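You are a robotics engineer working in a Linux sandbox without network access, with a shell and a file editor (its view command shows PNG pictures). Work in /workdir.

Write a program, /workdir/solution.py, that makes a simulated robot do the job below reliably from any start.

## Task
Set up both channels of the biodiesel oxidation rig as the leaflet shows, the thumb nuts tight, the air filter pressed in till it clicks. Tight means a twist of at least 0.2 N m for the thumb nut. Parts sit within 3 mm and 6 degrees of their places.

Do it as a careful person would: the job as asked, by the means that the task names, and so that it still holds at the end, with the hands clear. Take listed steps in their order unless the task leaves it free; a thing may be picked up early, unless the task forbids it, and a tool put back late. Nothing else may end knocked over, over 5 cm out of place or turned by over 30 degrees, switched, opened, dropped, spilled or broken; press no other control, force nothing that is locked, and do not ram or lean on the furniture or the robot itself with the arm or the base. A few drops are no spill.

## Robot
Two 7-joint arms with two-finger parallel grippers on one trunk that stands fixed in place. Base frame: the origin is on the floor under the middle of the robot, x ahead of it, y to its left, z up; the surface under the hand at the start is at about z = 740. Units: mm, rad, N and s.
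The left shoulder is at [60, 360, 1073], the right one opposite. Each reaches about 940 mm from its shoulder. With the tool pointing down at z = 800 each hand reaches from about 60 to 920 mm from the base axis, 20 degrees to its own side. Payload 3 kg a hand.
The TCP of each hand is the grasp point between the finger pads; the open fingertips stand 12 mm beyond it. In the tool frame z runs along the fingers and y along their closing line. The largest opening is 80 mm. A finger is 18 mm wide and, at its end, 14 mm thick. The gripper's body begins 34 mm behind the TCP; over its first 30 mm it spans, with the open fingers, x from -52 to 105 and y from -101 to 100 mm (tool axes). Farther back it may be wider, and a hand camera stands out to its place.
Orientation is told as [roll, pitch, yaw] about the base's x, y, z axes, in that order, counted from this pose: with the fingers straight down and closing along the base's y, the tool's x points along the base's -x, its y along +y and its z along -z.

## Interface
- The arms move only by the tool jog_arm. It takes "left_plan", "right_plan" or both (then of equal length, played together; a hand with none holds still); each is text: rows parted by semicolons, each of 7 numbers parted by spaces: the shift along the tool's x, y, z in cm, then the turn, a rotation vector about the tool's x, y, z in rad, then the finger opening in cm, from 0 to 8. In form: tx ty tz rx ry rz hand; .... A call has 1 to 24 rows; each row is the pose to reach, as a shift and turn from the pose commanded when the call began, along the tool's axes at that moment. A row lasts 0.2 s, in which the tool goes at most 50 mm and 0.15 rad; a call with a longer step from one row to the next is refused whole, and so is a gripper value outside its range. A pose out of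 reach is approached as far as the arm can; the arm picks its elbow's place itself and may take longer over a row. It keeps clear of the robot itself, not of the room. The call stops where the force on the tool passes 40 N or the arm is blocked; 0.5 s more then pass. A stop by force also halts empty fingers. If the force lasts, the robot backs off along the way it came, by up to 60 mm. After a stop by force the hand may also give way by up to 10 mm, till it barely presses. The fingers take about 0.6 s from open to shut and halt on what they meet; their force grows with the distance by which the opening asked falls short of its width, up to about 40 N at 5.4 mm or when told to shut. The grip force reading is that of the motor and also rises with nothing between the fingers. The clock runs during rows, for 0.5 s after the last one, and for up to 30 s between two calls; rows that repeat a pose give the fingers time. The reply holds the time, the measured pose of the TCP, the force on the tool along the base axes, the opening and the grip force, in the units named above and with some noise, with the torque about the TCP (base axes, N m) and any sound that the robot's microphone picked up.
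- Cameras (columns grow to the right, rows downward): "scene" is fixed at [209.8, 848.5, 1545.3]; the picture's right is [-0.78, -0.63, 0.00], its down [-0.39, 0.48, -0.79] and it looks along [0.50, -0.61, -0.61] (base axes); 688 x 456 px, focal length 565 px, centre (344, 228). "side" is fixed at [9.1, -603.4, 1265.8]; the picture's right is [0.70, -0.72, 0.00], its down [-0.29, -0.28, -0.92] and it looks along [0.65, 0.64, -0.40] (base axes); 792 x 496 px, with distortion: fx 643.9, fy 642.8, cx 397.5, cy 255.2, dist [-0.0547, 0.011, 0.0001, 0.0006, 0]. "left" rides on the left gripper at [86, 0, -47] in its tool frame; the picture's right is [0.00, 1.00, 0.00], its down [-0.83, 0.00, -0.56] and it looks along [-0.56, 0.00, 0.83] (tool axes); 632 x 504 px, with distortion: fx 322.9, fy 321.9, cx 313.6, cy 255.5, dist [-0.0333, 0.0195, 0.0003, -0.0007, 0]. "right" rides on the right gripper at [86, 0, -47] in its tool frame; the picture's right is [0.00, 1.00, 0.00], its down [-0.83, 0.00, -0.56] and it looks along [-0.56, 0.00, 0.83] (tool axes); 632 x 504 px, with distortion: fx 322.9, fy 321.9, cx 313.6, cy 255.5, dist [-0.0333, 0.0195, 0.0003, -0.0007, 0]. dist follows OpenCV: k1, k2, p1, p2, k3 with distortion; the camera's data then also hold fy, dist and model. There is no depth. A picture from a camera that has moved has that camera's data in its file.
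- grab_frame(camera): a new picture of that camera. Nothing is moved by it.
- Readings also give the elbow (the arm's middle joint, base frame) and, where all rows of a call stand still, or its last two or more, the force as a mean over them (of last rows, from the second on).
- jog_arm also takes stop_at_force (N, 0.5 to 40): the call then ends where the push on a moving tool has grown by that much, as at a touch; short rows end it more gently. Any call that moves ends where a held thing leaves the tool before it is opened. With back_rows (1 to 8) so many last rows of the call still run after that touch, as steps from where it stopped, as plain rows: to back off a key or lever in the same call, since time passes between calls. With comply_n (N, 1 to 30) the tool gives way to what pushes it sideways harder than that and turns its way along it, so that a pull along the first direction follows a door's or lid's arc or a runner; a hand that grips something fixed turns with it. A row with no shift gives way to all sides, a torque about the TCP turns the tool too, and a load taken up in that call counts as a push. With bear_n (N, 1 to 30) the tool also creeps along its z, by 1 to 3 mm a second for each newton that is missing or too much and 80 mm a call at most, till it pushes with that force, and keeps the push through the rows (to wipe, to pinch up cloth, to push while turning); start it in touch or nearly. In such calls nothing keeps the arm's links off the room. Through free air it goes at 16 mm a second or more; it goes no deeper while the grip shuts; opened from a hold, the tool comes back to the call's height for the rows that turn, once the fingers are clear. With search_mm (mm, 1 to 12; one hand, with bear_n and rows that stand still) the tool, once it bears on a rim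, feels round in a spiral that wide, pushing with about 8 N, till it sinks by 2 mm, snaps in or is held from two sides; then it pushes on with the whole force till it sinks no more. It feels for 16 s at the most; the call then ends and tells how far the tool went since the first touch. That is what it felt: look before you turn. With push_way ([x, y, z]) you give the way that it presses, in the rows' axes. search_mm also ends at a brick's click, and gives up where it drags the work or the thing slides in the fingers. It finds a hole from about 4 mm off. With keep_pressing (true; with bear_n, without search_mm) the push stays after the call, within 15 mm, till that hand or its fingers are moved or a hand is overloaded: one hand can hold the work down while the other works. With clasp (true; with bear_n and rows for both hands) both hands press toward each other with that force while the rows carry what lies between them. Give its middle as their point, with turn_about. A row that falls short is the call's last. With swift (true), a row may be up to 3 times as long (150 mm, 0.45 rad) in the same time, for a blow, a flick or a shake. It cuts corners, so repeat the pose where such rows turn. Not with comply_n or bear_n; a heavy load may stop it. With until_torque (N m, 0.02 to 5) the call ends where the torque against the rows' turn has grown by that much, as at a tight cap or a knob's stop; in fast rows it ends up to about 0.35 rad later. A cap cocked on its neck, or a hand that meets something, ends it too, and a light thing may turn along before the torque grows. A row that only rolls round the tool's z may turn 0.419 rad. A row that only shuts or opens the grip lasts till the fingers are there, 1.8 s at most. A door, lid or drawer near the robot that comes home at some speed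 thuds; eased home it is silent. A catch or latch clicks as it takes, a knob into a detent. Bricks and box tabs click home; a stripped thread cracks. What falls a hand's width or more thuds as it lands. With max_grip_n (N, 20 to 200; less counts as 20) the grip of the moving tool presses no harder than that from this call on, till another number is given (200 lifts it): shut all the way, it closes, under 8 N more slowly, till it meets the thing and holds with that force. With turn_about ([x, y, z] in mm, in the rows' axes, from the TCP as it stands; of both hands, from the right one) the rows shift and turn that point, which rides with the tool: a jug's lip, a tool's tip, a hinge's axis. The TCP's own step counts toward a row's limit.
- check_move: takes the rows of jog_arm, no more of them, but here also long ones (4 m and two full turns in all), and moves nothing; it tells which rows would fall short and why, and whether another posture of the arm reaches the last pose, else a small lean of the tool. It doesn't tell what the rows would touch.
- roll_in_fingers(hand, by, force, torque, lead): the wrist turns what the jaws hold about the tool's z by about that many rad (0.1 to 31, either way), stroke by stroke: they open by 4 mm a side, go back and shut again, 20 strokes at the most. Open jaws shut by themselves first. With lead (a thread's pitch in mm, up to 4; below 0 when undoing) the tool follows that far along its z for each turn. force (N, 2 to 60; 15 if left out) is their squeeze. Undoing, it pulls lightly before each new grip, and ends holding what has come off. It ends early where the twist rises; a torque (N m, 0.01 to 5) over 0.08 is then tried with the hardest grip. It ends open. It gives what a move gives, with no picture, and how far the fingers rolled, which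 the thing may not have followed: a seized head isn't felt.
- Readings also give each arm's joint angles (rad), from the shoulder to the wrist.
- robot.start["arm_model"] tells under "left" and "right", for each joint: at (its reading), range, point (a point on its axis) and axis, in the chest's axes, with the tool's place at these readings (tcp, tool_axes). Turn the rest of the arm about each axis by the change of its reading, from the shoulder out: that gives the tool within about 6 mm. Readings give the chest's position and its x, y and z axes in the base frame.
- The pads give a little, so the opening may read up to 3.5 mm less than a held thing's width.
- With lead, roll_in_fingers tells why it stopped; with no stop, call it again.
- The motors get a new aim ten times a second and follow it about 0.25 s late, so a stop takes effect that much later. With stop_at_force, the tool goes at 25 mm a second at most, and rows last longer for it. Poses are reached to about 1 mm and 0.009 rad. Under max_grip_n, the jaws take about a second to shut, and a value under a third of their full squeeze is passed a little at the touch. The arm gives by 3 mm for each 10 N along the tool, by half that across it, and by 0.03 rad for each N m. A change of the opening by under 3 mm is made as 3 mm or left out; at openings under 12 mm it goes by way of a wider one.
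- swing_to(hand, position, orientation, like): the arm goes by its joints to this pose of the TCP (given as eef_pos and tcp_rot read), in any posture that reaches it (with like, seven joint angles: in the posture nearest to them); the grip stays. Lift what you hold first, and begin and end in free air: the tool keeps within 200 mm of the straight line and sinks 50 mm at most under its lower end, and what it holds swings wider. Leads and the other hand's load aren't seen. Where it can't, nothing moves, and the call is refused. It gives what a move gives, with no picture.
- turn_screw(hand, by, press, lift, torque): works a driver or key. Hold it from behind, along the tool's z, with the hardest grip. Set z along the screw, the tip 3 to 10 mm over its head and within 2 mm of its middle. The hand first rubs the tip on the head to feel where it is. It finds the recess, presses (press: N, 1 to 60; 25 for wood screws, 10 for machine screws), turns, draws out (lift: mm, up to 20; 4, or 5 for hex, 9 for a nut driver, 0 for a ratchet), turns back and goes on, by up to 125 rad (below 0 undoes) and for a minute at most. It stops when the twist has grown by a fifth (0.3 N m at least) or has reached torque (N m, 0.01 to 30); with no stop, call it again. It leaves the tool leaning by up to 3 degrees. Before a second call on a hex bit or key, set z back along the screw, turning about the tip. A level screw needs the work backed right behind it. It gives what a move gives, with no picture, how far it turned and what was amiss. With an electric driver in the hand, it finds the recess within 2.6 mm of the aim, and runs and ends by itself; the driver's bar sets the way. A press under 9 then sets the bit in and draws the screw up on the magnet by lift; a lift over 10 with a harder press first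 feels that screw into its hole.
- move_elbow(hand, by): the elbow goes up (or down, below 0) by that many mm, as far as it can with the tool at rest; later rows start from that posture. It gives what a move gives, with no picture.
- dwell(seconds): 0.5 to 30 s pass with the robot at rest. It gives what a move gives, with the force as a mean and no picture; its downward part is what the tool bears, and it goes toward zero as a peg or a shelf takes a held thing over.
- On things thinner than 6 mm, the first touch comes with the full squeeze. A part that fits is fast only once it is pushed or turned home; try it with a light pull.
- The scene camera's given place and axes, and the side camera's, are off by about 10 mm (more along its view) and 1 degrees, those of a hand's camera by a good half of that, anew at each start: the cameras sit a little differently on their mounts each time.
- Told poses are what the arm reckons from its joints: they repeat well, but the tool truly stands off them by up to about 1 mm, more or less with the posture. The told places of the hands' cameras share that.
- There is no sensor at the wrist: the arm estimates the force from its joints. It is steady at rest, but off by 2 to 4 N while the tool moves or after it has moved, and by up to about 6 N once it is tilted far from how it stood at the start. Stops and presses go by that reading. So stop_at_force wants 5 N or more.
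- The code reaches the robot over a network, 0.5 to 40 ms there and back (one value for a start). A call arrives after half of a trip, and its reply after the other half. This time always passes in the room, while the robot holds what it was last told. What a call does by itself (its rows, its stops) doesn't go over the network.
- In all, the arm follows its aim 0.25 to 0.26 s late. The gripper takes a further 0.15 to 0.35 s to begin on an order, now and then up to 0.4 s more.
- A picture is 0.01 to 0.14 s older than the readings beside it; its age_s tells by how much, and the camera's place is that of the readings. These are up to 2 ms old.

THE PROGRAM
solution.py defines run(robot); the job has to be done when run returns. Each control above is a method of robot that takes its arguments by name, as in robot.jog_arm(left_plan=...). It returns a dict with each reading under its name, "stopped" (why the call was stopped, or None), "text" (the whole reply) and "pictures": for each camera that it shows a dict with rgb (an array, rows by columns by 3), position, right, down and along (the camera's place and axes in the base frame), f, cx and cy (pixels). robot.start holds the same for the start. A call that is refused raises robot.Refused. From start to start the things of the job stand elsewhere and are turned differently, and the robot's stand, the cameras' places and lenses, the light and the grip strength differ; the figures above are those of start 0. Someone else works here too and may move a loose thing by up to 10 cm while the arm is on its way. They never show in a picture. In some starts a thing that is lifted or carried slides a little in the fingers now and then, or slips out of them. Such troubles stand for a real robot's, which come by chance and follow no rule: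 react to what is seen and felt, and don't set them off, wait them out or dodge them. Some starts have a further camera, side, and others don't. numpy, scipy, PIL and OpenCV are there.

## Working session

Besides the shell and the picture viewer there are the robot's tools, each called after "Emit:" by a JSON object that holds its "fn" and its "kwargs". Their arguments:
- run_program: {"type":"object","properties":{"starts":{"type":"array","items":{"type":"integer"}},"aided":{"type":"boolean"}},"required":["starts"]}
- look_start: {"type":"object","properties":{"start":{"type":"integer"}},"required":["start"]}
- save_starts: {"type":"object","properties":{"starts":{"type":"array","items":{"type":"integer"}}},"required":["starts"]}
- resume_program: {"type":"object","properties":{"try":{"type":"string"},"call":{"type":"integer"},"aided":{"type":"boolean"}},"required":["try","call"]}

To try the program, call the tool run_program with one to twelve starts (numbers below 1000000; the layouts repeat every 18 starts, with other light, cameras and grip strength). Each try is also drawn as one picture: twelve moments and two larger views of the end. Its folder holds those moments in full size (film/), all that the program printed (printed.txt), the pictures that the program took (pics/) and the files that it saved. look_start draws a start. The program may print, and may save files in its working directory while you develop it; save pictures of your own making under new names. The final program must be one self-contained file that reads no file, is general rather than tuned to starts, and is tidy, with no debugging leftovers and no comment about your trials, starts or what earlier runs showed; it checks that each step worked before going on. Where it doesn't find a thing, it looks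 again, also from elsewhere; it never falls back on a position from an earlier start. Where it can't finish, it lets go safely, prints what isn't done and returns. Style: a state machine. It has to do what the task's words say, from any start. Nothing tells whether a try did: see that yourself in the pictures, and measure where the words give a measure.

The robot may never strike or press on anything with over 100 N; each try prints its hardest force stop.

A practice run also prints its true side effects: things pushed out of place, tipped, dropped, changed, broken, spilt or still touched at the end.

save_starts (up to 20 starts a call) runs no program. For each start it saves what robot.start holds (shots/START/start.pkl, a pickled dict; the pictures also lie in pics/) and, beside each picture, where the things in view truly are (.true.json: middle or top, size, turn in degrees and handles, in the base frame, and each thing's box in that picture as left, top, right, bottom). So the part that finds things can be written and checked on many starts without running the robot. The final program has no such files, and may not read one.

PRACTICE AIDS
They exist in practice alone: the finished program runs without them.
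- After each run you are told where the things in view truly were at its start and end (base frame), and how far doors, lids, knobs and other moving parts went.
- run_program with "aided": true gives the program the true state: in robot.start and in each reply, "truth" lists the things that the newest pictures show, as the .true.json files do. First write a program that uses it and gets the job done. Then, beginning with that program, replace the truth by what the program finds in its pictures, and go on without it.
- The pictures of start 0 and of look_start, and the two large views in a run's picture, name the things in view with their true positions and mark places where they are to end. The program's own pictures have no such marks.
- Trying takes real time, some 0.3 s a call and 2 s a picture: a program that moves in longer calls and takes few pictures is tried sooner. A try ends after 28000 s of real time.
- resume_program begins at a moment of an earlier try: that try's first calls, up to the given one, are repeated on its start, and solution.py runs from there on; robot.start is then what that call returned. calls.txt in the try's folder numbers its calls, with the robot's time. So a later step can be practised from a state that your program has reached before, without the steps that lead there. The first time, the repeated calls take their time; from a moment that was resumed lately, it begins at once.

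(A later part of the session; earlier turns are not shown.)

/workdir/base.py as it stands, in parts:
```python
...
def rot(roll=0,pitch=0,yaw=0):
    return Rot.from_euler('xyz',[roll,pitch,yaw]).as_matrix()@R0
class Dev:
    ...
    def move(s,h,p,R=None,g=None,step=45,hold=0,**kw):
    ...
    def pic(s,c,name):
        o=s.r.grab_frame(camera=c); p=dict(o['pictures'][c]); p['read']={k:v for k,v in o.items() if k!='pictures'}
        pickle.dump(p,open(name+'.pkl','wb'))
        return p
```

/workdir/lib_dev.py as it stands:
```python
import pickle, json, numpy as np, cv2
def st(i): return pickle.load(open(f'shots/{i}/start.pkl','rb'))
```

Emit:
{"fn": "run_program", "kwargs": {"starts": [0]}}

```text
start 0: the program ran to its end; ended at 11 s after 15 calls; force stops 0; side effects: none; picture: runs/002_start0/film.png
truly, at the start (base frame, mm): heat sleeve middle [668.0, 232.0, 769.0], turned -104.0 degrees; reaction tube middle [775.0, 407.0, 806.0], turned -90.0 degrees; measuring cup middle [609.0, 402.0, 775.0], turned -86.0 degrees; cup cover middle [580.0, 318.0, 752.0], turned -95.0 degrees; tube head middle [568.0, 178.0, 747.0], turned 124.0 degrees; air lance middle [780.0, 300.0, 817.0], turned 0.0 degrees; electrode middle [757.0, -160.0, 788.0], turned -90.0 degrees; vapour bridge middle [807.0, -190.0, 796.0], turned -90.0 degrees; heat sleeve middle [686.0, -180.0, 769.0], turned -109.0 degrees; reaction tube middle [775.0, 347.0, 806.0], turned -90.0 degrees; measuring cup middle [596.0, -307.0, 775.0], turned -93.0 degrees; cup cover middle [591.0, -207.0, 752.0], turned 109.0 degrees; tube head middle [605.0, -97.0, 747.0], turned -49.0 degrees; air lance middle [780.0, 258.0, 817.0], turned 0.0 degrees; electrode middle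 [757.0, -210.0, 788.0], turned -90.0 degrees; vapour bridge middle [807.0, -290.0, 796.0], turned -90.0 degrees
truly, at the end (base frame, mm): heat sleeve middle [668.0, 232.0, 769.0], turned -104.0 degrees; reaction tube middle [775.0, 407.0, 806.0], turned -90.0 degrees; measuring cup middle [609.0, 402.0, 775.0], turned -86.0 degrees; cup cover middle [580.0, 318.0, 752.0], turned -95.0 degrees; tube head middle [568.0, 178.0, 747.0], turned 124.0 degrees; air lance middle [780.0, 300.0, 817.0], turned 0.0 degrees; electrode middle [757.0, -160.0, 788.0], turned -90.0 degrees; vapour bridge middle [807.0, -190.0, 796.0], turned -90.0 degrees; heat sleeve middle [686.0, -180.0, 769.0], turned -109.0 degrees; reaction tube middle [775.0, 347.0, 806.0], turned -90.0 degrees; measuring cup middle [596.0, -307.0, 775.0], turned -93.0 degrees; cup cover middle [591.0, -207.0, 752.0], turned 109.0 degrees; tube head middle [605.0, -97.0, 747.0], turned -49.0 degrees; air lance middle [780.0, 258.0, 817.0], turned 0.0 degrees; electrode middle [757.0, -210.0, 788.0], turned -90.0 degrees; vapour bridge middle [807.0, -290.0, 796.0], turned -90.0 degrees
{'stopped': None, 'text': 'left hand would fall short: row 1 (row 1: the arm is stretched; short by 172.0 mm and 0.262 rad; no clear posture reaches the last pose from here)', 'left hand would fall short': 'row 1 (row 1: the arm is stretched; short by 172.0 mm and 0.262 rad; no clear posture reaches the last pose from here)', 'pictures': {}}
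t 2.4 left [799.3, 440.3, 1050.0] [0.002, -0.298, -0.001] F [0.9, 0.7, -0.4] T [-0.2, 0.05, 0.07] gap 79.9 0.1 stop None [] []
time_s: 2.4
left_eef_pos: [799.3, 440.3, 1050.0]
left_tcp_rot: [0.002, -0.298, -0.001]
left_force: [0.9, 0.7, -0.4]
left_wrist_torque: [-0.2, 0.05, 0.07]
left_finger_gap: 79.9
left_grasp_force: 0.1
left_joint angles: [-0.099, 0.475, -0.017, 1.55, 0.056, 0.82, -0.148]
left_elbow: [277.1, 383.0, 1315.9]
right_eef_pos: [527.7, -179.0, 1127.2]
right_tcp_rot: [0.0, 0.0, 0.0]
right_force: [0.9, -0.3, 1.0]
right_wrist_torque: [-0.05, 0.07, 0.11]
right_finger_gap: 79.9
right_grasp_force: 0.0
right_joint angles: [0.271, -0.176, 0.093, 2.122, 0.017, 1.194, 0.354]
right_elbow: [81.9, -346.0, 1399.1]
left joints allow a turn about the tool's z of: [3.84, -2.443]
chest position: [-0.0, 0.2, 1073.0]
chest axes: [[1.0, 0.0, 0.0], [0.0, 1.0, 0.0], [0.0, 0.0, 1.0]] dict_keys(['stopped', 'text', 'time_s', 'left_eef_pos', 'left_tcp_rot', 'left_force', 'left_wrist_torque', 'left_finger_gap', 'left_grasp_force', 'left_joint angles', 'left_elbow', 'right_eef_pos', 'right_tcp_rot', 'right_force', 'right_wrist_torque', 'right_finger_gap', 'right_grasp_force', 'right_joint angles', 'right_elbow', "left joints allow a turn about the tool's z of", 'chest position', 'chest axes', 'pictures'])
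t 3.7 left [880.2, 439.9, 999.3] [-0.002, -0.349, -0.002] F [0.2, 1.8, -0.6] T [-0.27, 0.02, -0.06] gap 79.9 0.1 stop None [] []
t 5.3 left [881.1, 330.0, 1000.7] [-0.002, -0.351, 0.001] F [1.7, -0.3, -1.1] T [-0.06, 0.09, 0.08] gap 79.9 0.0 stop None [] []
t 7.2 left [879.3, 550.1, 1000.9] [-0.002, -0.351, 0.0] F [0.5, -1.1, 1.0] T [0.05, 0.07, 0.22] gap 79.9 0.0 stop None [] []
t 8.4 left [900.1, 549.8, 929.7] [0.004, -0.351, 0.0] F [0.2, 0.0, 1.0] T [-0.17, 0.05, 0.17] gap 79.9 0.1 stop None [] []
t 9.7 left [900.0, 439.8, 930.0] [0.004, -0.353, 0.0] F [1.4, -0.5, 1.7] T [-0.09, 0.2, 0.11] gap 79.9 0.1 stop None [] []
t 11.3 left [900.5, 330.3, 930.7] [-0.005, -0.345, 0.005] F [0.8, 0.6, -1.2] T [-0.11, 0.04, 0.1] gap 79.9 0.0 stop None [] []
```

```bash
cd /workdir; ls -R runs/002_start0 | head -60; cat runs/002_start0/calls.txt | cut -c1-200 | head; python3 -c "
from lib_dev import *
import glob
fs=sorted(glob.glob('runs/002_start0/**/leaf*.pkl',recursive=True)); print(fs)
for i,f in enumerate(fs):
    p=pickle.load(open(f,'rb')); im=p['rgb'][::-1,::-1,::-1]
    cv2.imwrite(f'v/leaf{i}.png',cv2.resize(im,None,fx=2.5,fy=2.5,interpolation=cv2.INTER_CUBIC))
"
```

```text
runs/002_start0:
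calls.txt
film
film.png
leaf0.pkl
leaf1.pkl
leaf2.pkl
leaf3.pkl
leaf4.pkl
leaf5.pkl
leaf6.pkl
pics
printed.txt
solution.py

runs/002_start0/film:
00_0s.png
01_0s.png
02_5s.png
03_5s.png
04_5s.png
05_5s.png
06_11s.png
07_11s.png
08_11s.png
09_11s.png
10_11s.png
11_11s.png

runs/002_start0/pics:
000_left.json
000_left.png
000_right.json
000_right.png
000_scene.json
000_scene.png
000_side.json
000_side.png
003_left.json
003_left.png
005_left.json
005_left.png
008_left.json
008_left.png
010_left.json
010_left.png
012_left.json
012_left.png
014_left.json
014_left.png
017_left.json
017_left.png
1 0.1 s check_move
2 2.4 s jog_arm
3 2.4 s grab_frame
4 3.7 s jog_arm
5 3.8 s grab_frame
6 5.3 s jog_arm
7 5.3 s grab_frame
8 7.2 s jog_arm
9 7.2 s grab_frame
10 8.4 s jog_arm
['runs/002_start0/leaf0.pkl', 'runs/002_start0/leaf1.pkl', 'runs/002_start0/leaf2.pkl', 'runs/002_start0/leaf3.pkl', 'runs/002_start0/leaf4.pkl', 'runs/002_start0/leaf5.pkl', 'runs/002_start0/leaf6.pkl']
```

View /workdir/v/leaf1.png

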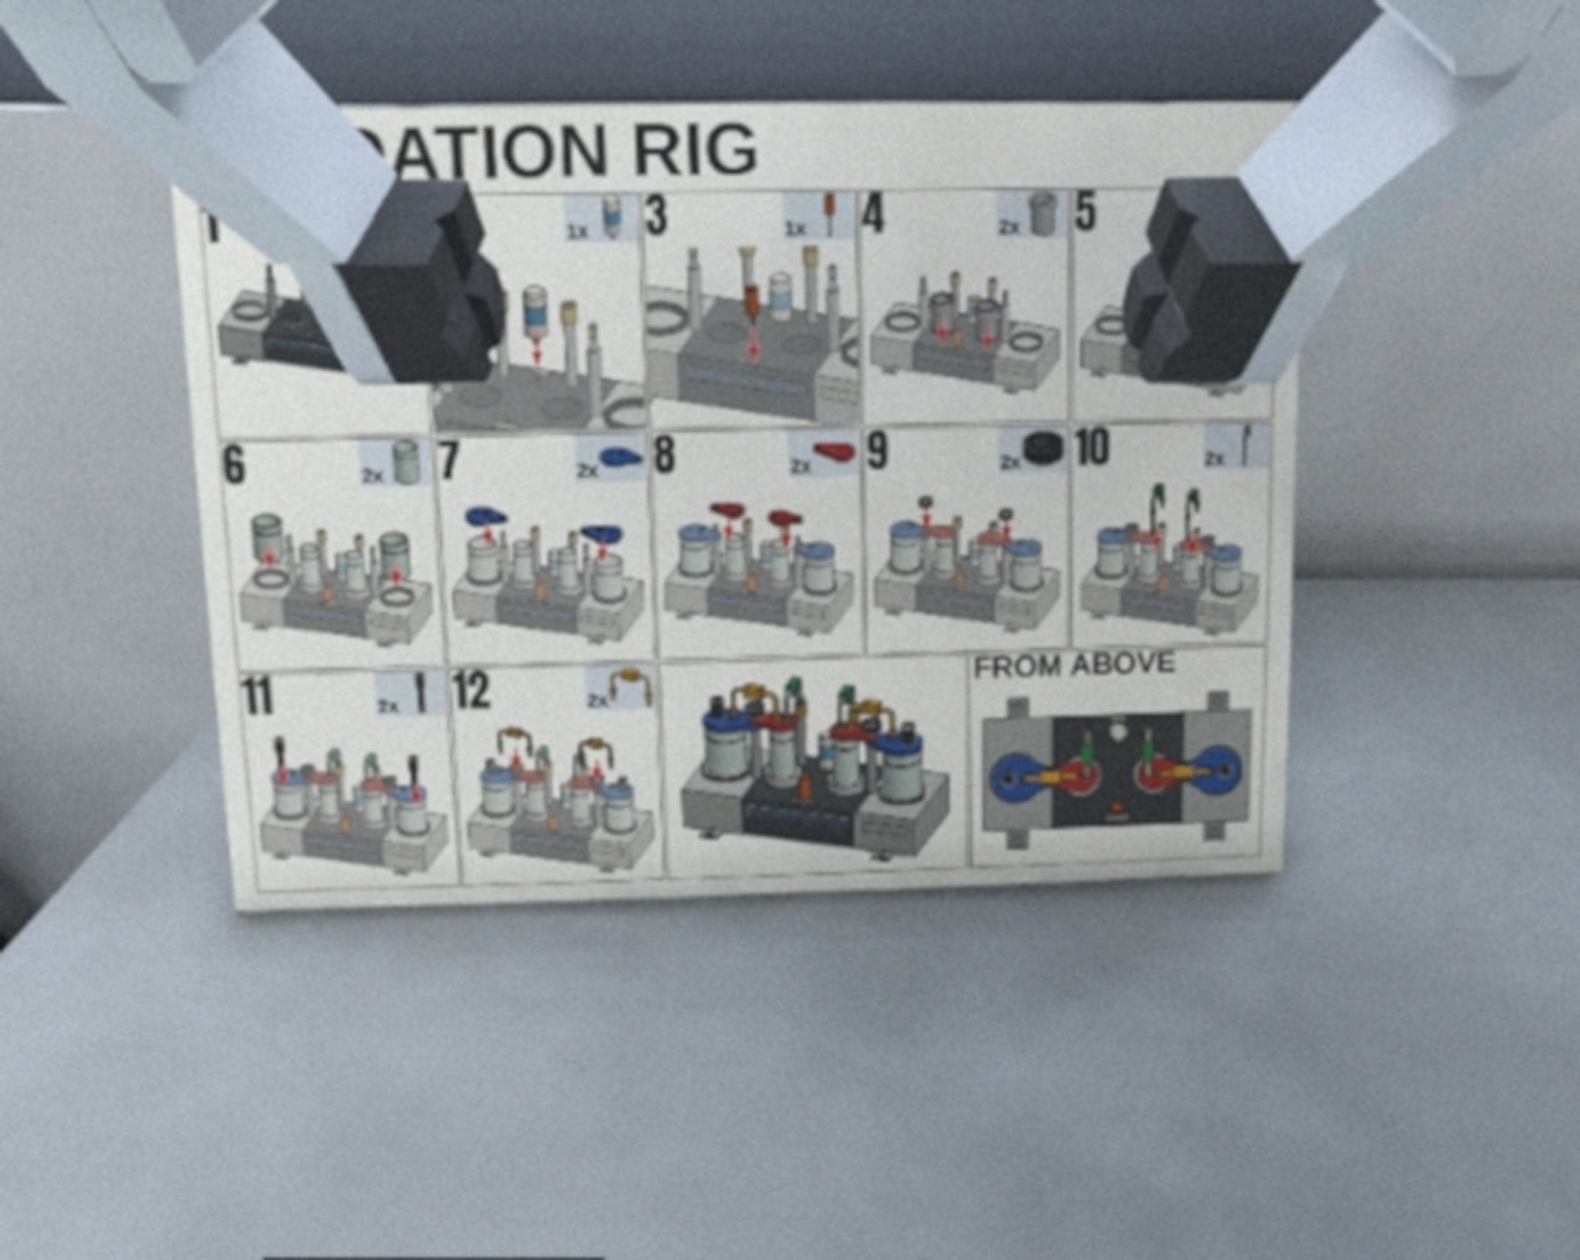

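View /workdir/v/leaf5.png

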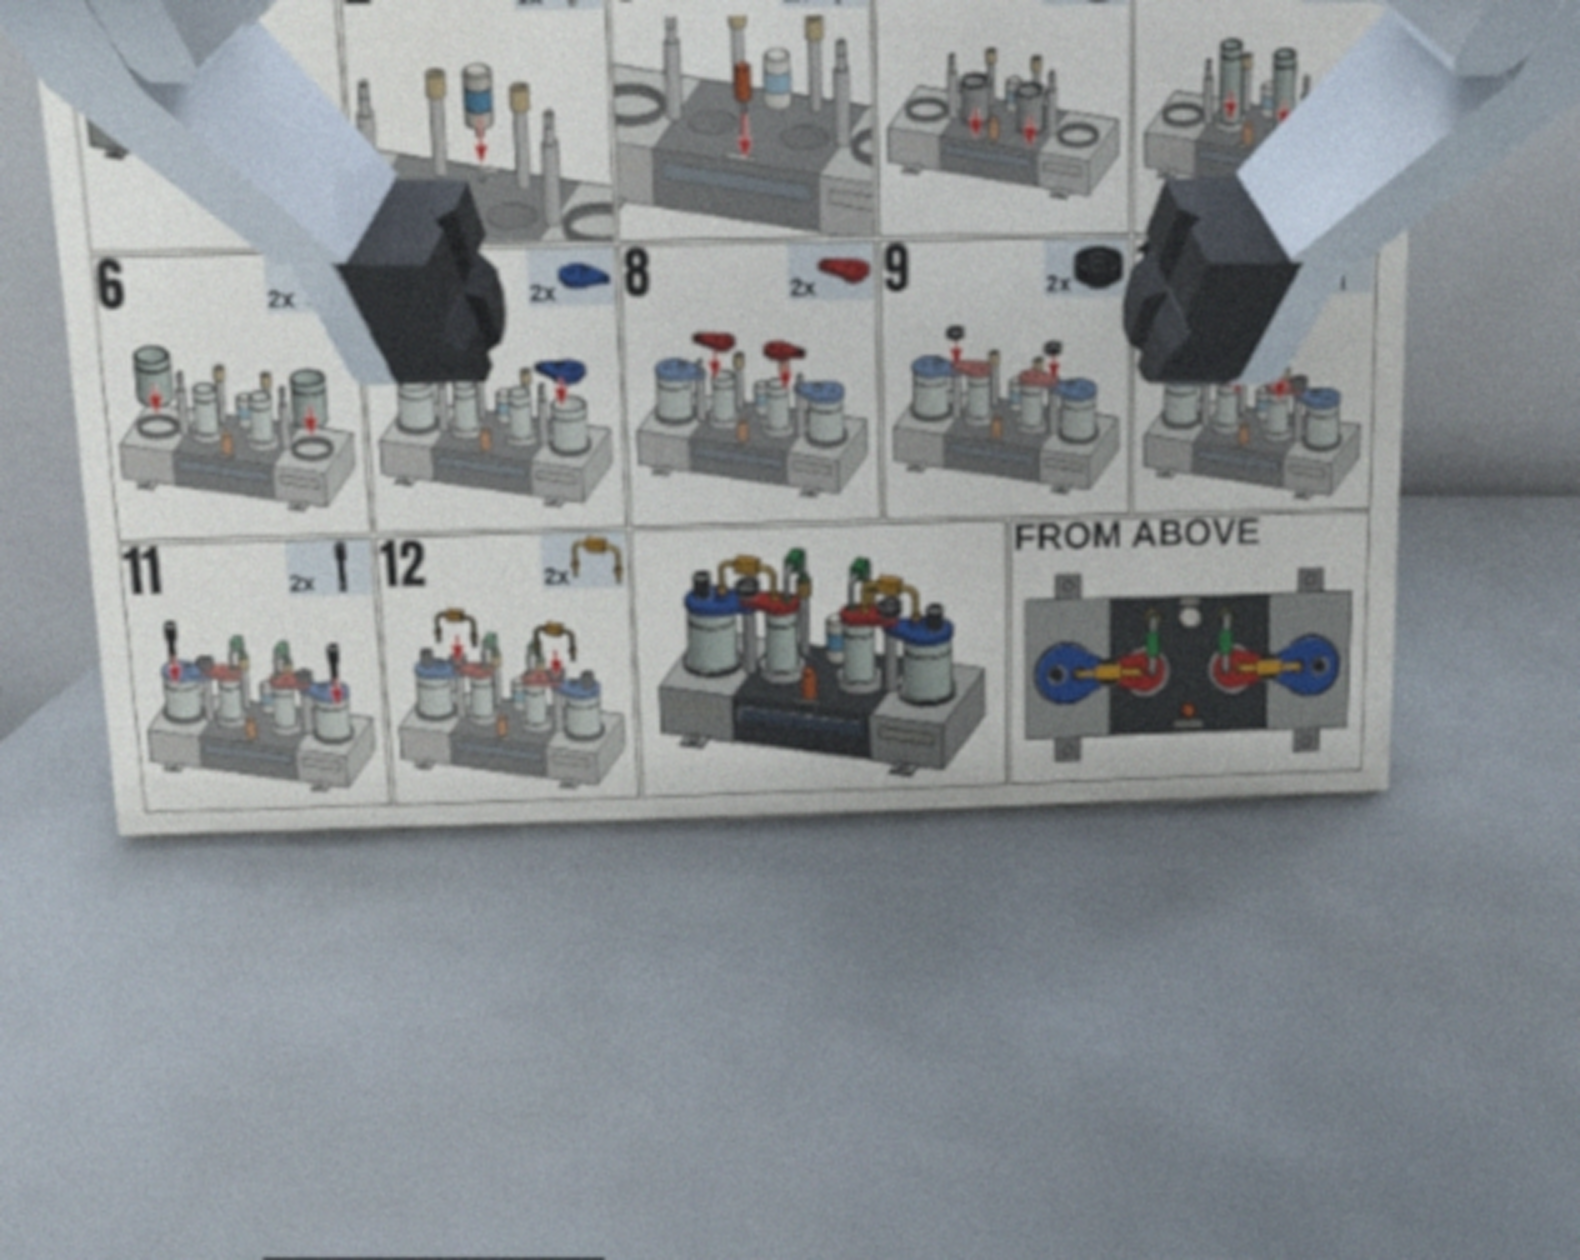

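```bash
cd /workdir; python3 -c "
from lib_dev import *
for i in range(18):
    d=st(i); o=[]
    for c in ['left','right']:
        p=d['pictures'][c]
        g=cv2.cvtColor(p['rgb'],cv2.COLOR_RGB2GRAY).astype(np.float32)
        gx=np.hypot(cv2.Sobel(g,-1,1,0),cv2.Sobel(g,-1,0,1))
        b=cv2.GaussianBlur(g,(0,0),2); gb=np.hypot(cv2.Sobel(b,-1,1,0),cv2.Sobel(b,-1,0,1))
        o.append((round(float(np.percentile(gx,99.7)/np.percentile(gb,99.7)),2), round(float(np.median(np.abs(g-b))),2),int(np.median(g)), p['rgb'].shape[:2],p['f'],p['cx'],p['cy']))
    print(i,o)
"
```

```text
0 [(2.09, 1.74, 130, (504, 632), 322.9, 313.6, 255.5), (2.38, 0.98, 130, (504, 632), 322.9, 313.6, 255.5)]
1 [(2.41, 1.01, 121, (504, 632), 322.9, 313.6, 255.5), (2.71, 0.92, 108, (504, 632), 322.9, 313.6, 255.5)]
2 [(2.84, 1.48, 151, (504, 632), 322.9, 313.6, 255.5), (2.5, 1.28, 130, (504, 632), 322.9, 313.6, 255.5)]
3 [(1.93, 0.98, 135, (504, 632), 322.9, 313.6, 255.5), (2.18, 0.71, 119, (504, 632), 322.9, 313.6, 255.5)]
4 [(2.19, 1.24, 155, (504, 632), 322.9, 313.6, 255.5), (2.43, 1.34, 133, (504, 632), 322.9, 313.6, 255.5)]
5 [(2.39, 0.94, 124, (504, 632), 322.9, 313.6, 255.5), (1.83, 1.21, 101, (504, 632), 322.9, 313.6, 255.5)]
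6 [(2.35, 1.52, 121, (504, 632), 322.9, 313.6, 255.5), (2.28, 1.16, 111, (504, 632), 322.9, 313.6, 255.5)]
7 [(2.19, 0.98, 142, (504, 632), 322.9, 313.6, 255.5), (2.29, 1.41, 140, (504, 632), 322.9, 313.6, 255.5)]
8 [(2.33, 0.85, 121, (504, 632), 322.9, 313.6, 255.5), (2.3, 0.61, 108, (504, 632), 322.9, 313.6, 255.5)]
9 [(1.87, 0.94, 139, (504, 632), 322.9, 313.6, 255.5), (2.26, 1.12, 126, (504, 632), 322.9, 313.6, 255.5)]
10 [(2.62, 1.81, 171, (504, 632), 322.9, 313.6, 255.5), (2.28, 1.1, 135, (504, 632), 322.9, 313.6, 255.5)]
11 [(2.77, 0.81, 116, (504, 632), 322.9, 313.6, 255.5), (2.35, 1.62, 107, (504, 632), 322.9, 313.6, 255.5)]
12 [(2.5, 1.02, 134, (504, 632), 322.9, 313.6, 255.5), (2.19, 1.23, 128, (504, 632), 322.9, 313.6, 255.5)]
13 [(2.64, 0.82, 153, (504, 632), 322.9, 313.6, 255.5), (2.52, 0.8, 97, (504, 632), 322.9, 313.6, 255.5)]
14 [(2.33, 0.82, 115, (504, 632), 322.9, 313.6, 255.5), (2.32, 1.21, 104, (504, 632), 322.9, 313.6, 255.5)]
15 [(2.28, 1.65, 107, (504, 632), 322.9, 313.6, 255.5), (2.81, 1.01, 113, (504, 632), 322.9, 313.6, 255.5)]
16 [(2.04, 0.77, 122, (504, 632), 322.9, 313.6, 255.5), (2.4, 1.88, 98, (504, 632), 322.9, 313.6, 255.5)]
17 [(3.13, 1.32, 160, (504, 632), 322.9, 313.6, 255.5), (2.56, 1.86, 146, (504, 632), 322.9, 313.6, 255.5)]
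```

```bash
cd /workdir; cat > t2.py <<'E'
def run(robot):
    D=Dev(robot)
    D.move('right',(500,-350,1050),rot())
    k=0
    for pos,pitch in [((880,440,1050),-0.5),((960,540,1030),-0.5),((960,440,1030),-0.5),((960,340,1030),-0.5),((950,340,920),-0.55),((950,440,920),-0.55),((950,540,920),-0.55),((930,540,860),-0.55),((930,440,860),-0.55),((930,440,1000),-0.3)]:
        o=D.move('left',pos,rot(0,pitch,0),hold=1)
        D.pic('left','leaf%d'%k); k+=1
    k=0
    D.move('left',(750,380,1000),rot())
    for pos,pitch,yaw in [((740,380,930),0,0),((740,280,930),0,0),((720,280,930),0,1.57),((720,280,930),0,-1.57),((740,120,930),0,0),((740,40,930),0,0),((740,-40,930),0,0),((700,40,930),0.55,0),((700,120,930),0.55,0),((700,-40,930),0.55,0),
         ((640,40,900),-0.5,0),((640,120,900),-0.5,0),((640,320,900),-0.5,0),((700,300,900),-0.6,0),((600,300,850),0,0),((600,170,830),0,0),((600,40,830),0,0),((560,40,830),0.5,0),((540,170,830),0.5,0),((560,290,830),0.5,0),((540,290,800),-0.5,0),((520,170,800),-0.5,0),((520,40,800),-0.5,0),((520,40,950),0,0),((700,140,950),0,-1.57),((700,140,950),0,-0.8),((500,350,1000),0,0)]:
        o=D.move('left',pos,rot(0,pitch,yaw),hold=1)
        D.pic('left','L%02d'%k); k+=1
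    k=0
    D.move('right',(740,-240,950),rot())
    for pos,pitch,yaw in [((760,-240,880),0,0),((760,-180,880),0,0),((760,-300,880),0,0),((730,-240,900),0.55,0),((700,-240,860),-0.6,0),((700,-300,860),-0.6,0),((760,-240,900),0,1.57),((760,-240,900),0,-1.57),((740,-40,950),0,1.57),((740,-40,950),0,0.8),((740,40,930),0,0)]:
        o=D.move('right',pos,rot(0,pitch,yaw),hold=1)
        D.pic('right','R%02d'%k); k+=1
E
cat base.py t2.py > solution.py; grep -A16 '^13 ' layouts.txt
```

```text
13 ['scene', 'right', 'left', 'side'] [640.6, 271.2, 1098.1] [506.0, -166.6, 1083.2] [-0.0, -0.0, 1073.1] [1.0, -0.0002, 0.0]
     ('air lance', (780.0, 258.0, 817.0)) 0.0 [60.0, 12.0, 147.0] [742.0, 891.0]
     ('air lance', (780.0, 300.0, 817.0)) 0.0 [60.0, 12.0, 147.0] [742.0, 891.0]
     ('cup cover', (581.0, 280.0, 752.0)) -102.0 [76.0, 54.0, 23.0] [740.0, 763.0]
     ('cup cover', (599.0, -190.0, 752.0)) 113.0 [76.0, 54.0, 23.0] [740.0, 763.0]
     ('electrode', (757.0, -210.0, 788.0)) -90.0 [18.0, 18.0, 84.0] [746.0, 830.0]
     ('electrode', (757.0, -160.0, 788.0)) -90.0 [18.0, 18.0, 84.0] [746.0, 830.0]
     ('heat sleeve', (665.0, 243.0, 769.0)) -82.0 [46.0, 46.0, 58.0] [740.0, 798.0]
     ('heat sleeve', (685.0, -133.0, 769.0)) -97.0 [46.0, 46.0, 58.0] [740.0, 798.0]
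     ('measuring cup', (603.0, -292.0, 775.0)) -99.0 [50.0, 50.0, 70.0] [740.0, 810.0]
     ('measuring cup', (671.0, 421.0, 775.0)) -60.0 [50.0, 50.0, 70.0] [740.0, 810.0]
     ('reaction tube', (775.0, 347.0, 806.0)) -90.0 [32.0, 32.0, 120.0] [746.0, 866.0]
     ('reaction tube', (775.0, 407.0, 806.0)) -90.0 [32.0, 32.0, 120.0] [746.0, 866.0]
     ('tube head', (557.0, -94.0, 747.0)) -74.0 [63.0, 38.0, 15.0] [740.0, 755.0]
     ('tube head', (587.0, 181.0, 747.0)) 119.0 [63.0, 38.0, 15.0] [740.0, 755.0]
     ('vapour bridge', (807.0, -290.0, 796.0)) -90.0 [66.0, 12.0, 56.0] [768.0, 824.0]
     ('vapour bridge', (807.0, -190.0, 796.0)) -90.0 [66.0, 12.0, 56.0] [768.0, 824.0]
```

Emit:
{"fn": "run_program", "kwargs": {"starts": [13]}}

```text
start 13: the program ran to its end; ended at 98 s after 99 calls; force stops 0; side effects: none; picture: runs/003_start13/film.png
truly, at the start (base frame, mm): heat sleeve middle [665.0, 243.0, 769.0], turned -82.0 degrees; reaction tube middle [775.0, 407.0, 806.0], turned -90.0 degrees; measuring cup middle [671.0, 421.0, 775.0], turned -60.0 degrees; cup cover middle [581.0, 280.0, 752.0], turned -102.0 degrees; tube head middle [587.0, 181.0, 747.0], turned 119.0 degrees; air lance middle [780.0, 300.0, 817.0], turned 0.0 degrees; electrode middle [757.0, -160.0, 788.0], turned -90.0 degrees; vapour bridge middle [807.0, -190.0, 796.0], turned -90.0 degrees; heat sleeve middle [685.0, -133.0, 769.0], turned -97.0 degrees; reaction tube middle [775.0, 347.0, 806.0], turned -90.0 degrees; measuring cup middle [603.0, -292.0, 775.0], turned -99.0 degrees; cup cover middle [599.0, -190.0, 752.0], turned 113.0 degrees; tube head middle [557.0, -94.0, 747.0], turned -74.0 degrees; air lance middle [780.0, 258.0, 817.0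], turned 0.0 degrees; electrode middle [757.0, -210.0, 788.0], turned -90.0 degrees; vapour bridge middle [807.0, -290.0, 796.0], turned -90.0 degrees
truly, at the end (base frame, mm): heat sleeve middle [665.0, 243.0, 769.0], turned -82.0 degrees; reaction tube middle [775.0, 407.0, 806.0], turned -90.0 degrees; measuring cup middle [671.0, 421.0, 775.0], turned -60.0 degrees; cup cover middle [581.0, 280.0, 752.0], turned -102.0 degrees; tube head middle [587.0, 181.0, 747.0], turned 119.0 degrees; air lance middle [780.0, 300.0, 817.0], turned 0.0 degrees; electrode middle [757.0, -160.0, 788.0], turned -90.0 degrees; vapour bridge middle [807.0, -190.0, 796.0], turned -90.0 degrees; heat sleeve middle [685.0, -133.0, 769.0], turned -97.0 degrees; reaction tube middle [775.0, 347.0, 806.0], turned -90.0 degrees; measuring cup middle [603.0, -292.0, 775.0], turned -99.0 degrees; cup cover middle [599.0, -190.0, 752.0], turned 113.0 degrees; tube head middle [557.0, -94.0, 747.0], turned -74.0 degrees; air lance middle [780.0, 258.0, 817.0], turned 0.0 degrees; electrode middle [757.0, -210.0, 788.0], turned -90.0 degrees; vapour bridge middle [807.0, -290.0, 796.0], turned -90.0 degrees
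 [0.005, 0.501, 0.005] F [-1.0, -1.0, 1.1] T [0.06, -0.26, 0.11] gap 80.0 0.0 stop None [] []
t 58.5 left [540.3, 290.4, 800.3] [-0.007, -0.499, 0.0] F [1.0, -1.1, 0.6] T [-0.05, 0.09, -0.01] gap 80.0 0.1 stop None [] []
t 59.8 left [519.9, 169.1, 799.5] [0.007, -0.497, -0.005] F [0.9, -0.5, 0.1] T [-0.1, 0.11, 0.04] gap 80.0 0.1 stop None [] []
t 61.2 left [520.6, 39.7, 800.7] [-0.002, -0.503, 0.002] F [1.2, 0.2, 0.2] T [-0.24, 0.21, 0.02] gap 80.0 0.0 stop None [] []
t 62.8 left [519.4, 40.5, 949.2] [0.005, 0.0, 0.005] F [0.1, -0.6, 0.2] T [-0.01, 0.02, -0.07] gap 80.0 0.0 stop None [] []
t 66.0 left [700.8, 139.8, 950.1] [-0.003, -0.007, -1.576] F [1.0, -1.3, 0.5] T [0.15, 0.05, -0.06] gap 80.0 0.0 stop None [] []
t 67.9 left [700.3, 139.5, 949.9] [0.002, 0.003, -0.799] F [0.6, -0.2, 0.1] T [0.0, -0.02, 0.01] gap 80.0 0.0 stop None [] []
t 70.1 left [499.2, 349.9, 998.0] [0.002, -0.004, -0.002] F [1.6, -1.1, 1.4] T [0.12, 0.03, -0.06] gap 80.0 0.1 stop None [] []
t 72.1 right [739.7, -239.7, 949.6] [-0.002, 0.003, 0.0] F [-1.3, -1.3, 1.8] T [0.11, -0.33, 0.14] gap 80.0 0.1 stop None [] []
t 73.2 right [759.9, -239.9, 879.9] [0.0, 0.0, 0.0] F [-2.1, -1.0, 0.7] T [0.02, -0.34, 0.19] gap 80.0 0.0 stop None [] []
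t 74.4 right [760.6, -180.3, 880.6] [0.0, 0.0, 0.0] F [-1.8, -0.4, 0.4] T [-0.03, -0.5, -0.01] gap 80.0 0.1 stop None [] []
t 75.9 right [760.1, -300.5, 879.8] [0.0, 0.0, 0.0] F [-0.5, 0.1, 0.1] T [-0.02, -0.25, 0.05] gap 80.0 0.0 stop None [] []
t 77.5 right [730.1, -239.4, 899.2] [0.001, 0.545, -0.002] F [-0.3, -1.2, 0.0] T [0.03, -0.28, 0.12] gap 80.0 0.1 stop None [] []
t 80.1 right [699.8, -239.9, 860.4] [0.002, -0.599, 0.0] F [-1.3, 1.0, 1.1] T [-0.3, -0.12, 0.06] gap 80.0 0.0 stop None [] []
t 81.4 right [700.2, -300.2, 860.6] [0.0, -0.597, 0.0] F [-1.8, 0.4, 1.2] T [-0.27, -0.37, -0.02] gap 80.0 0.1 stop None [] []
t 84.6 right [759.5, -240.3, 899.8] [0.004, 0.0, 1.573] F [0.0, -2.2, 0.8] T [0.22, -0.22, 0.07] gap 80.0 0.3 stop None [] []
t 89.5 right [760.3, -240.0, 900.6] [0.009, 0.005, -1.894] F [-0.9, -1.4, 1.0] T [-0.2, -0.21, -0.02] gap 80.0 0.0 stop None [] []
t 94.5 right [740.2, -39.5, 948.6] [0.005, 0.005, 1.564] F [0.1, 0.2, 1.0] T [-0.32, -0.22, -0.1] gap 80.0 0.0 stop None [] []
t 96.4 right [740.2, -40.1, 951.1] [0.002, 0.0, 0.801] F [-0.7, -0.1, 0.9] T [-0.18, -0.25, 0.09] gap 80.0 0.0 stop None [] []
t 98.4 right [739.6, 40.4, 929.4] [-0.002, 0.0, 0.002] F [-1.3, -0.3, 1.8] T [0.07, -0.31, 0.06] gap 80.0 0.0 stop None [] []
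```

```bash
cd /workdir; cat >> lib_dev.py <<'E'
def ld(run,name): return pickle.load(open(f'runs/{run}/{name}.pkl','rb'))
def sheet(ims,cols,out,s=1,flip=True,labels=None):
    L=[]
    for i,im in enumerate(ims):
        im=np.ascontiguousarray(im[::-1,::-1,::-1] if flip else im[:,:,::-1])
        im=cv2.resize(im,None,fx=s,fy=s,interpolation=cv2.INTER_CUBIC if s>1 else cv2.INTER_AREA)
        if labels: cv2.putText(im,str(labels[i]),(5,18),0,0.55,(0,255,255),2)
        L.append(im)
    H=max(i.shape[0] for i in L); W=max(i.shape[1] for i in L)
    L=[cv2.copyMakeBorder(i,0,H-i.shape[0],0,W-i.shape[1],0) for i in L]
    while len(L)%cols: L.append(np.zeros_like(L[0]))
    cv2.imwrite(out,np.vstack([np.hstack(L[r:r+cols]) for r in range(0,len(L),cols)]))
E
head -37 runs/003_start13/printed.txt | cut -c1-80; python3 -c "
from lib_dev import *
r='003_start13'
sheet([ld(r,'leaf%d'%i)['rgb'] for i in (1,3,6,4)],2,'v/a.png',1.55)
"
```

```text
t 1.6 right [499.9, -350.3, 1050.2] [0.003, 0.0, 0.002] F [-0.7, 0.1, 0.1] T [-0
t 3.9 left [879.9, 439.9, 1050.0] [0.004, -0.499, 0.0] F [-0.2, -0.5, 0.2] T [-0
t 5.4 left [934.3, 508.3, 1036.4] [-0.003, -0.501, 0.002] F [0.6, -0.9, 0.8] T [
t 6.3 left [936.7, 496.6, 1034.4] [-0.003, -0.499, 0.002] F [0.8, -1.7, 0.4] T [
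t 7.7 left [949.2, 398.5, 1031.3] [0.003, -0.506, -0.002] F [0.7, 0.8, 0.1] T [-
t 9.4 left [949.8, 339.7, 920.2] [0.002, -0.55, -0.002] F [0.8, -1.4, -0.3] T [-
t 10.8 left [949.5, 440.4, 919.9] [0.0, -0.55, 0.0] F [0.1, -2.2, 1.0] T [-0.09,
t 12.2 left [948.6, 506.8, 919.1] [0.002, -0.55, -0.002] F [0.7, -1.4, 0.8] T [-
t 13.5 left [930.5, 539.3, 860.4] [-0.008, -0.548, 0.003] F [-0.1, -1.1, -0.1] T
t 15.0 left [929.6, 440.5, 859.6] [0.0, -0.551, 0.002] F [0.7, -1.0, 0.3] T [0.0
t 16.6 left [929.1, 439.5, 964.8] [0.002, -0.363, 0.0] F [1.5, 0.0, 0.1] T [-0.1
t 19.4 left [750.5, 379.5, 1000.5] [-0.004, -0.002, 0.004] F [0.6, -0.3, 0.3] T 
t 21.2 left [739.7, 380.6, 929.2] [0.004, 0.004, -0.005] F [1.9, 0.3, 0.3] T [-0
t 22.6 left [739.8, 279.9, 931.5] [0.0, -0.004, -0.004] F [1.6, -0.3, -0.1] T [-
t 25.8 left [720.0, 280.2, 929.5] [0.0, -0.002, 1.578] F [0.8, 0.6, 0.2] T [-0.1
t 28.3 left [720.1, 279.1, 929.8] [0.002, 0.0, 2.602] F [-0.6, -1.6, 0.3] T [0.0
t 32.9 left [740.1, 121.0, 929.4] [0.0, 0.007, 0.0] F [1.0, -0.2, 0.7] T [-0.15,
t 34.0 left [739.6, 39.5, 929.8] [0.002, -0.005, 0.0] F [-0.8, 0.3, 0.1] T [-0.0
t 35.3 left [739.8, -39.8, 930.5] [0.0, 0.002, 0.001] F [0.2, -1.0, 0.7] T [0.06
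t 36.8 left [718.2, 1.6, 930.3] [-0.005, 0.274, 0.002] F [1.6, -1.2, -0.2] T [-0
t 38.5 left [700.9, 120.5, 930.5] [0.0, 0.544, -0.002] F [1.1, -0.9, 0.9] T [0.0
t 40.2 left [698.5, 101.9, 930.4] [0.004, 0.548, 0.002] F [0.7, 0.7, 0.2] T [-0.
t 42.8 left [640.3, 39.8, 900.2] [-0.004, -0.499, -0.004] F [-0.1, -0.8, 0.6] T 
t 44.1 left [639.5, 120.0, 900.4] [-0.004, -0.499, 0.005] F [0.7, -1.4, -0.2] T 
t 46.1 left [639.6, 320.2, 900.9] [0.0, -0.499, 0.001] F [0.9, -1.4, 0.7] T [0.0
t 47.2 left [700.0, 299.8, 899.4] [0.007, -0.602, -0.002] F [-0.4, 0.1, 0.9] T [
t 49.0 left [599.6, 299.5, 850.4] [0.0, -0.001, 0.002] F [1.7, 0.2, 0.7] T [0.01
t 50.4 left [599.8, 170.7, 830.0] [0.002, 0.0, -0.003] F [1.1, 0.4, 0.2] T [-0.1
t 51.8 left [599.2, 39.0, 830.0] [0.002, 0.002, -0.003] F [0.2, 1.5, -0.3] T [-0
t 53.3 left [560.8, 40.9, 830.8] [-0.002, 0.499, 0.0] F [-0.1, -0.5, 0.2] T [0.0
t 54.7 left [540.0, 169.7, 829.7] [-0.006, 0.497, -0.001] F [1.2, -0.7, -0.8] T 
t 56.1 left [559.7, 290.2, 829.6] [0.005, 0.501, 0.005] F [-1.0, -1.0, 1.1] T [0
t 58.5 left [540.3, 290.4, 800.3] [-0.007, -0.499, 0.0] F [1.0, -1.1, 0.6] T [-0
t 59.8 left [519.9, 169.1, 799.5] [0.007, -0.497, -0.005] F [0.9, -0.5, 0.1] T [
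t 61.2 left [520.6, 39.7, 800.7] [-0.002, -0.503, 0.002] F [1.2, 0.2, 0.2] T [-0
t 62.8 left [519.4, 40.5, 949.2] [0.005, 0.0, 0.005] F [0.1, -0.6, 0.2] T [-0.01
t 66.0 left [700.8, 139.8, 950.1] [-0.003, -0.007, -1.576] F [1.0, -1.3, 0.5] T 
```

View /workdir/v/a.png

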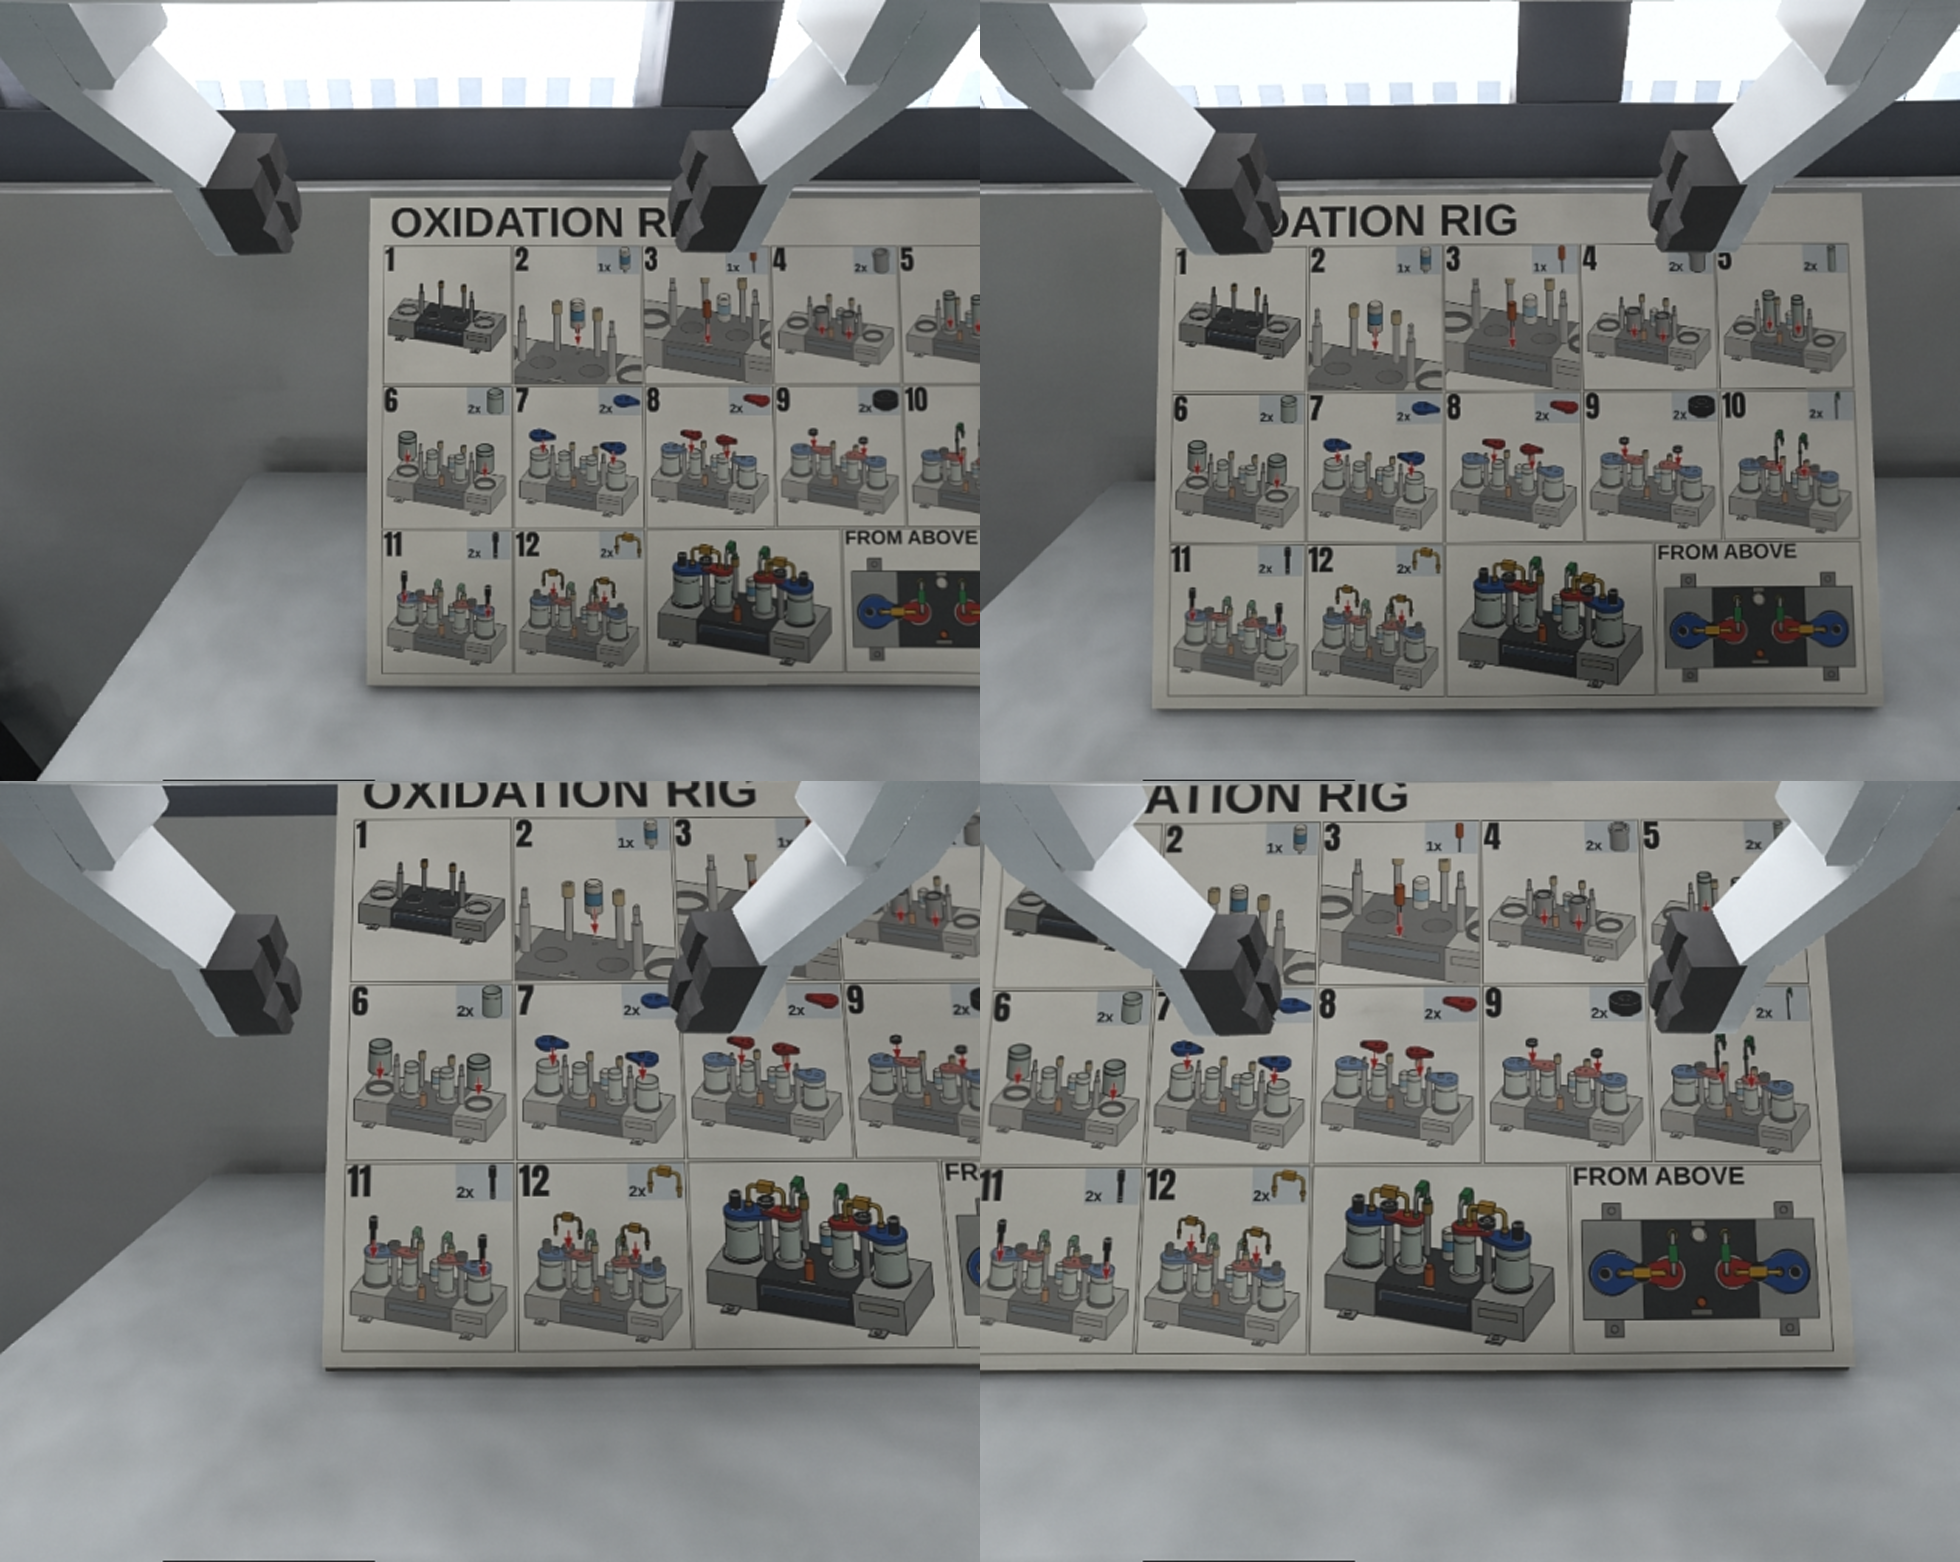

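```bash
cd /workdir; python3 -c "
from lib_dev import *
r='003_start13'
im=ld(r,'leaf4')['rgb'][::-1,::-1]
a=im[235:375,205:560]
a=np.clip(a.astype(float)*1.5,0,255).astype(np.uint8)
sheet([a],1,'v/a.png',4.5,flip=False)
sheet([ld(r,'L%02d'%i)['rgb'] for i in (5,8,10,24)],2,'v/b.png',1.5)
"
```

```text
(no output)
```

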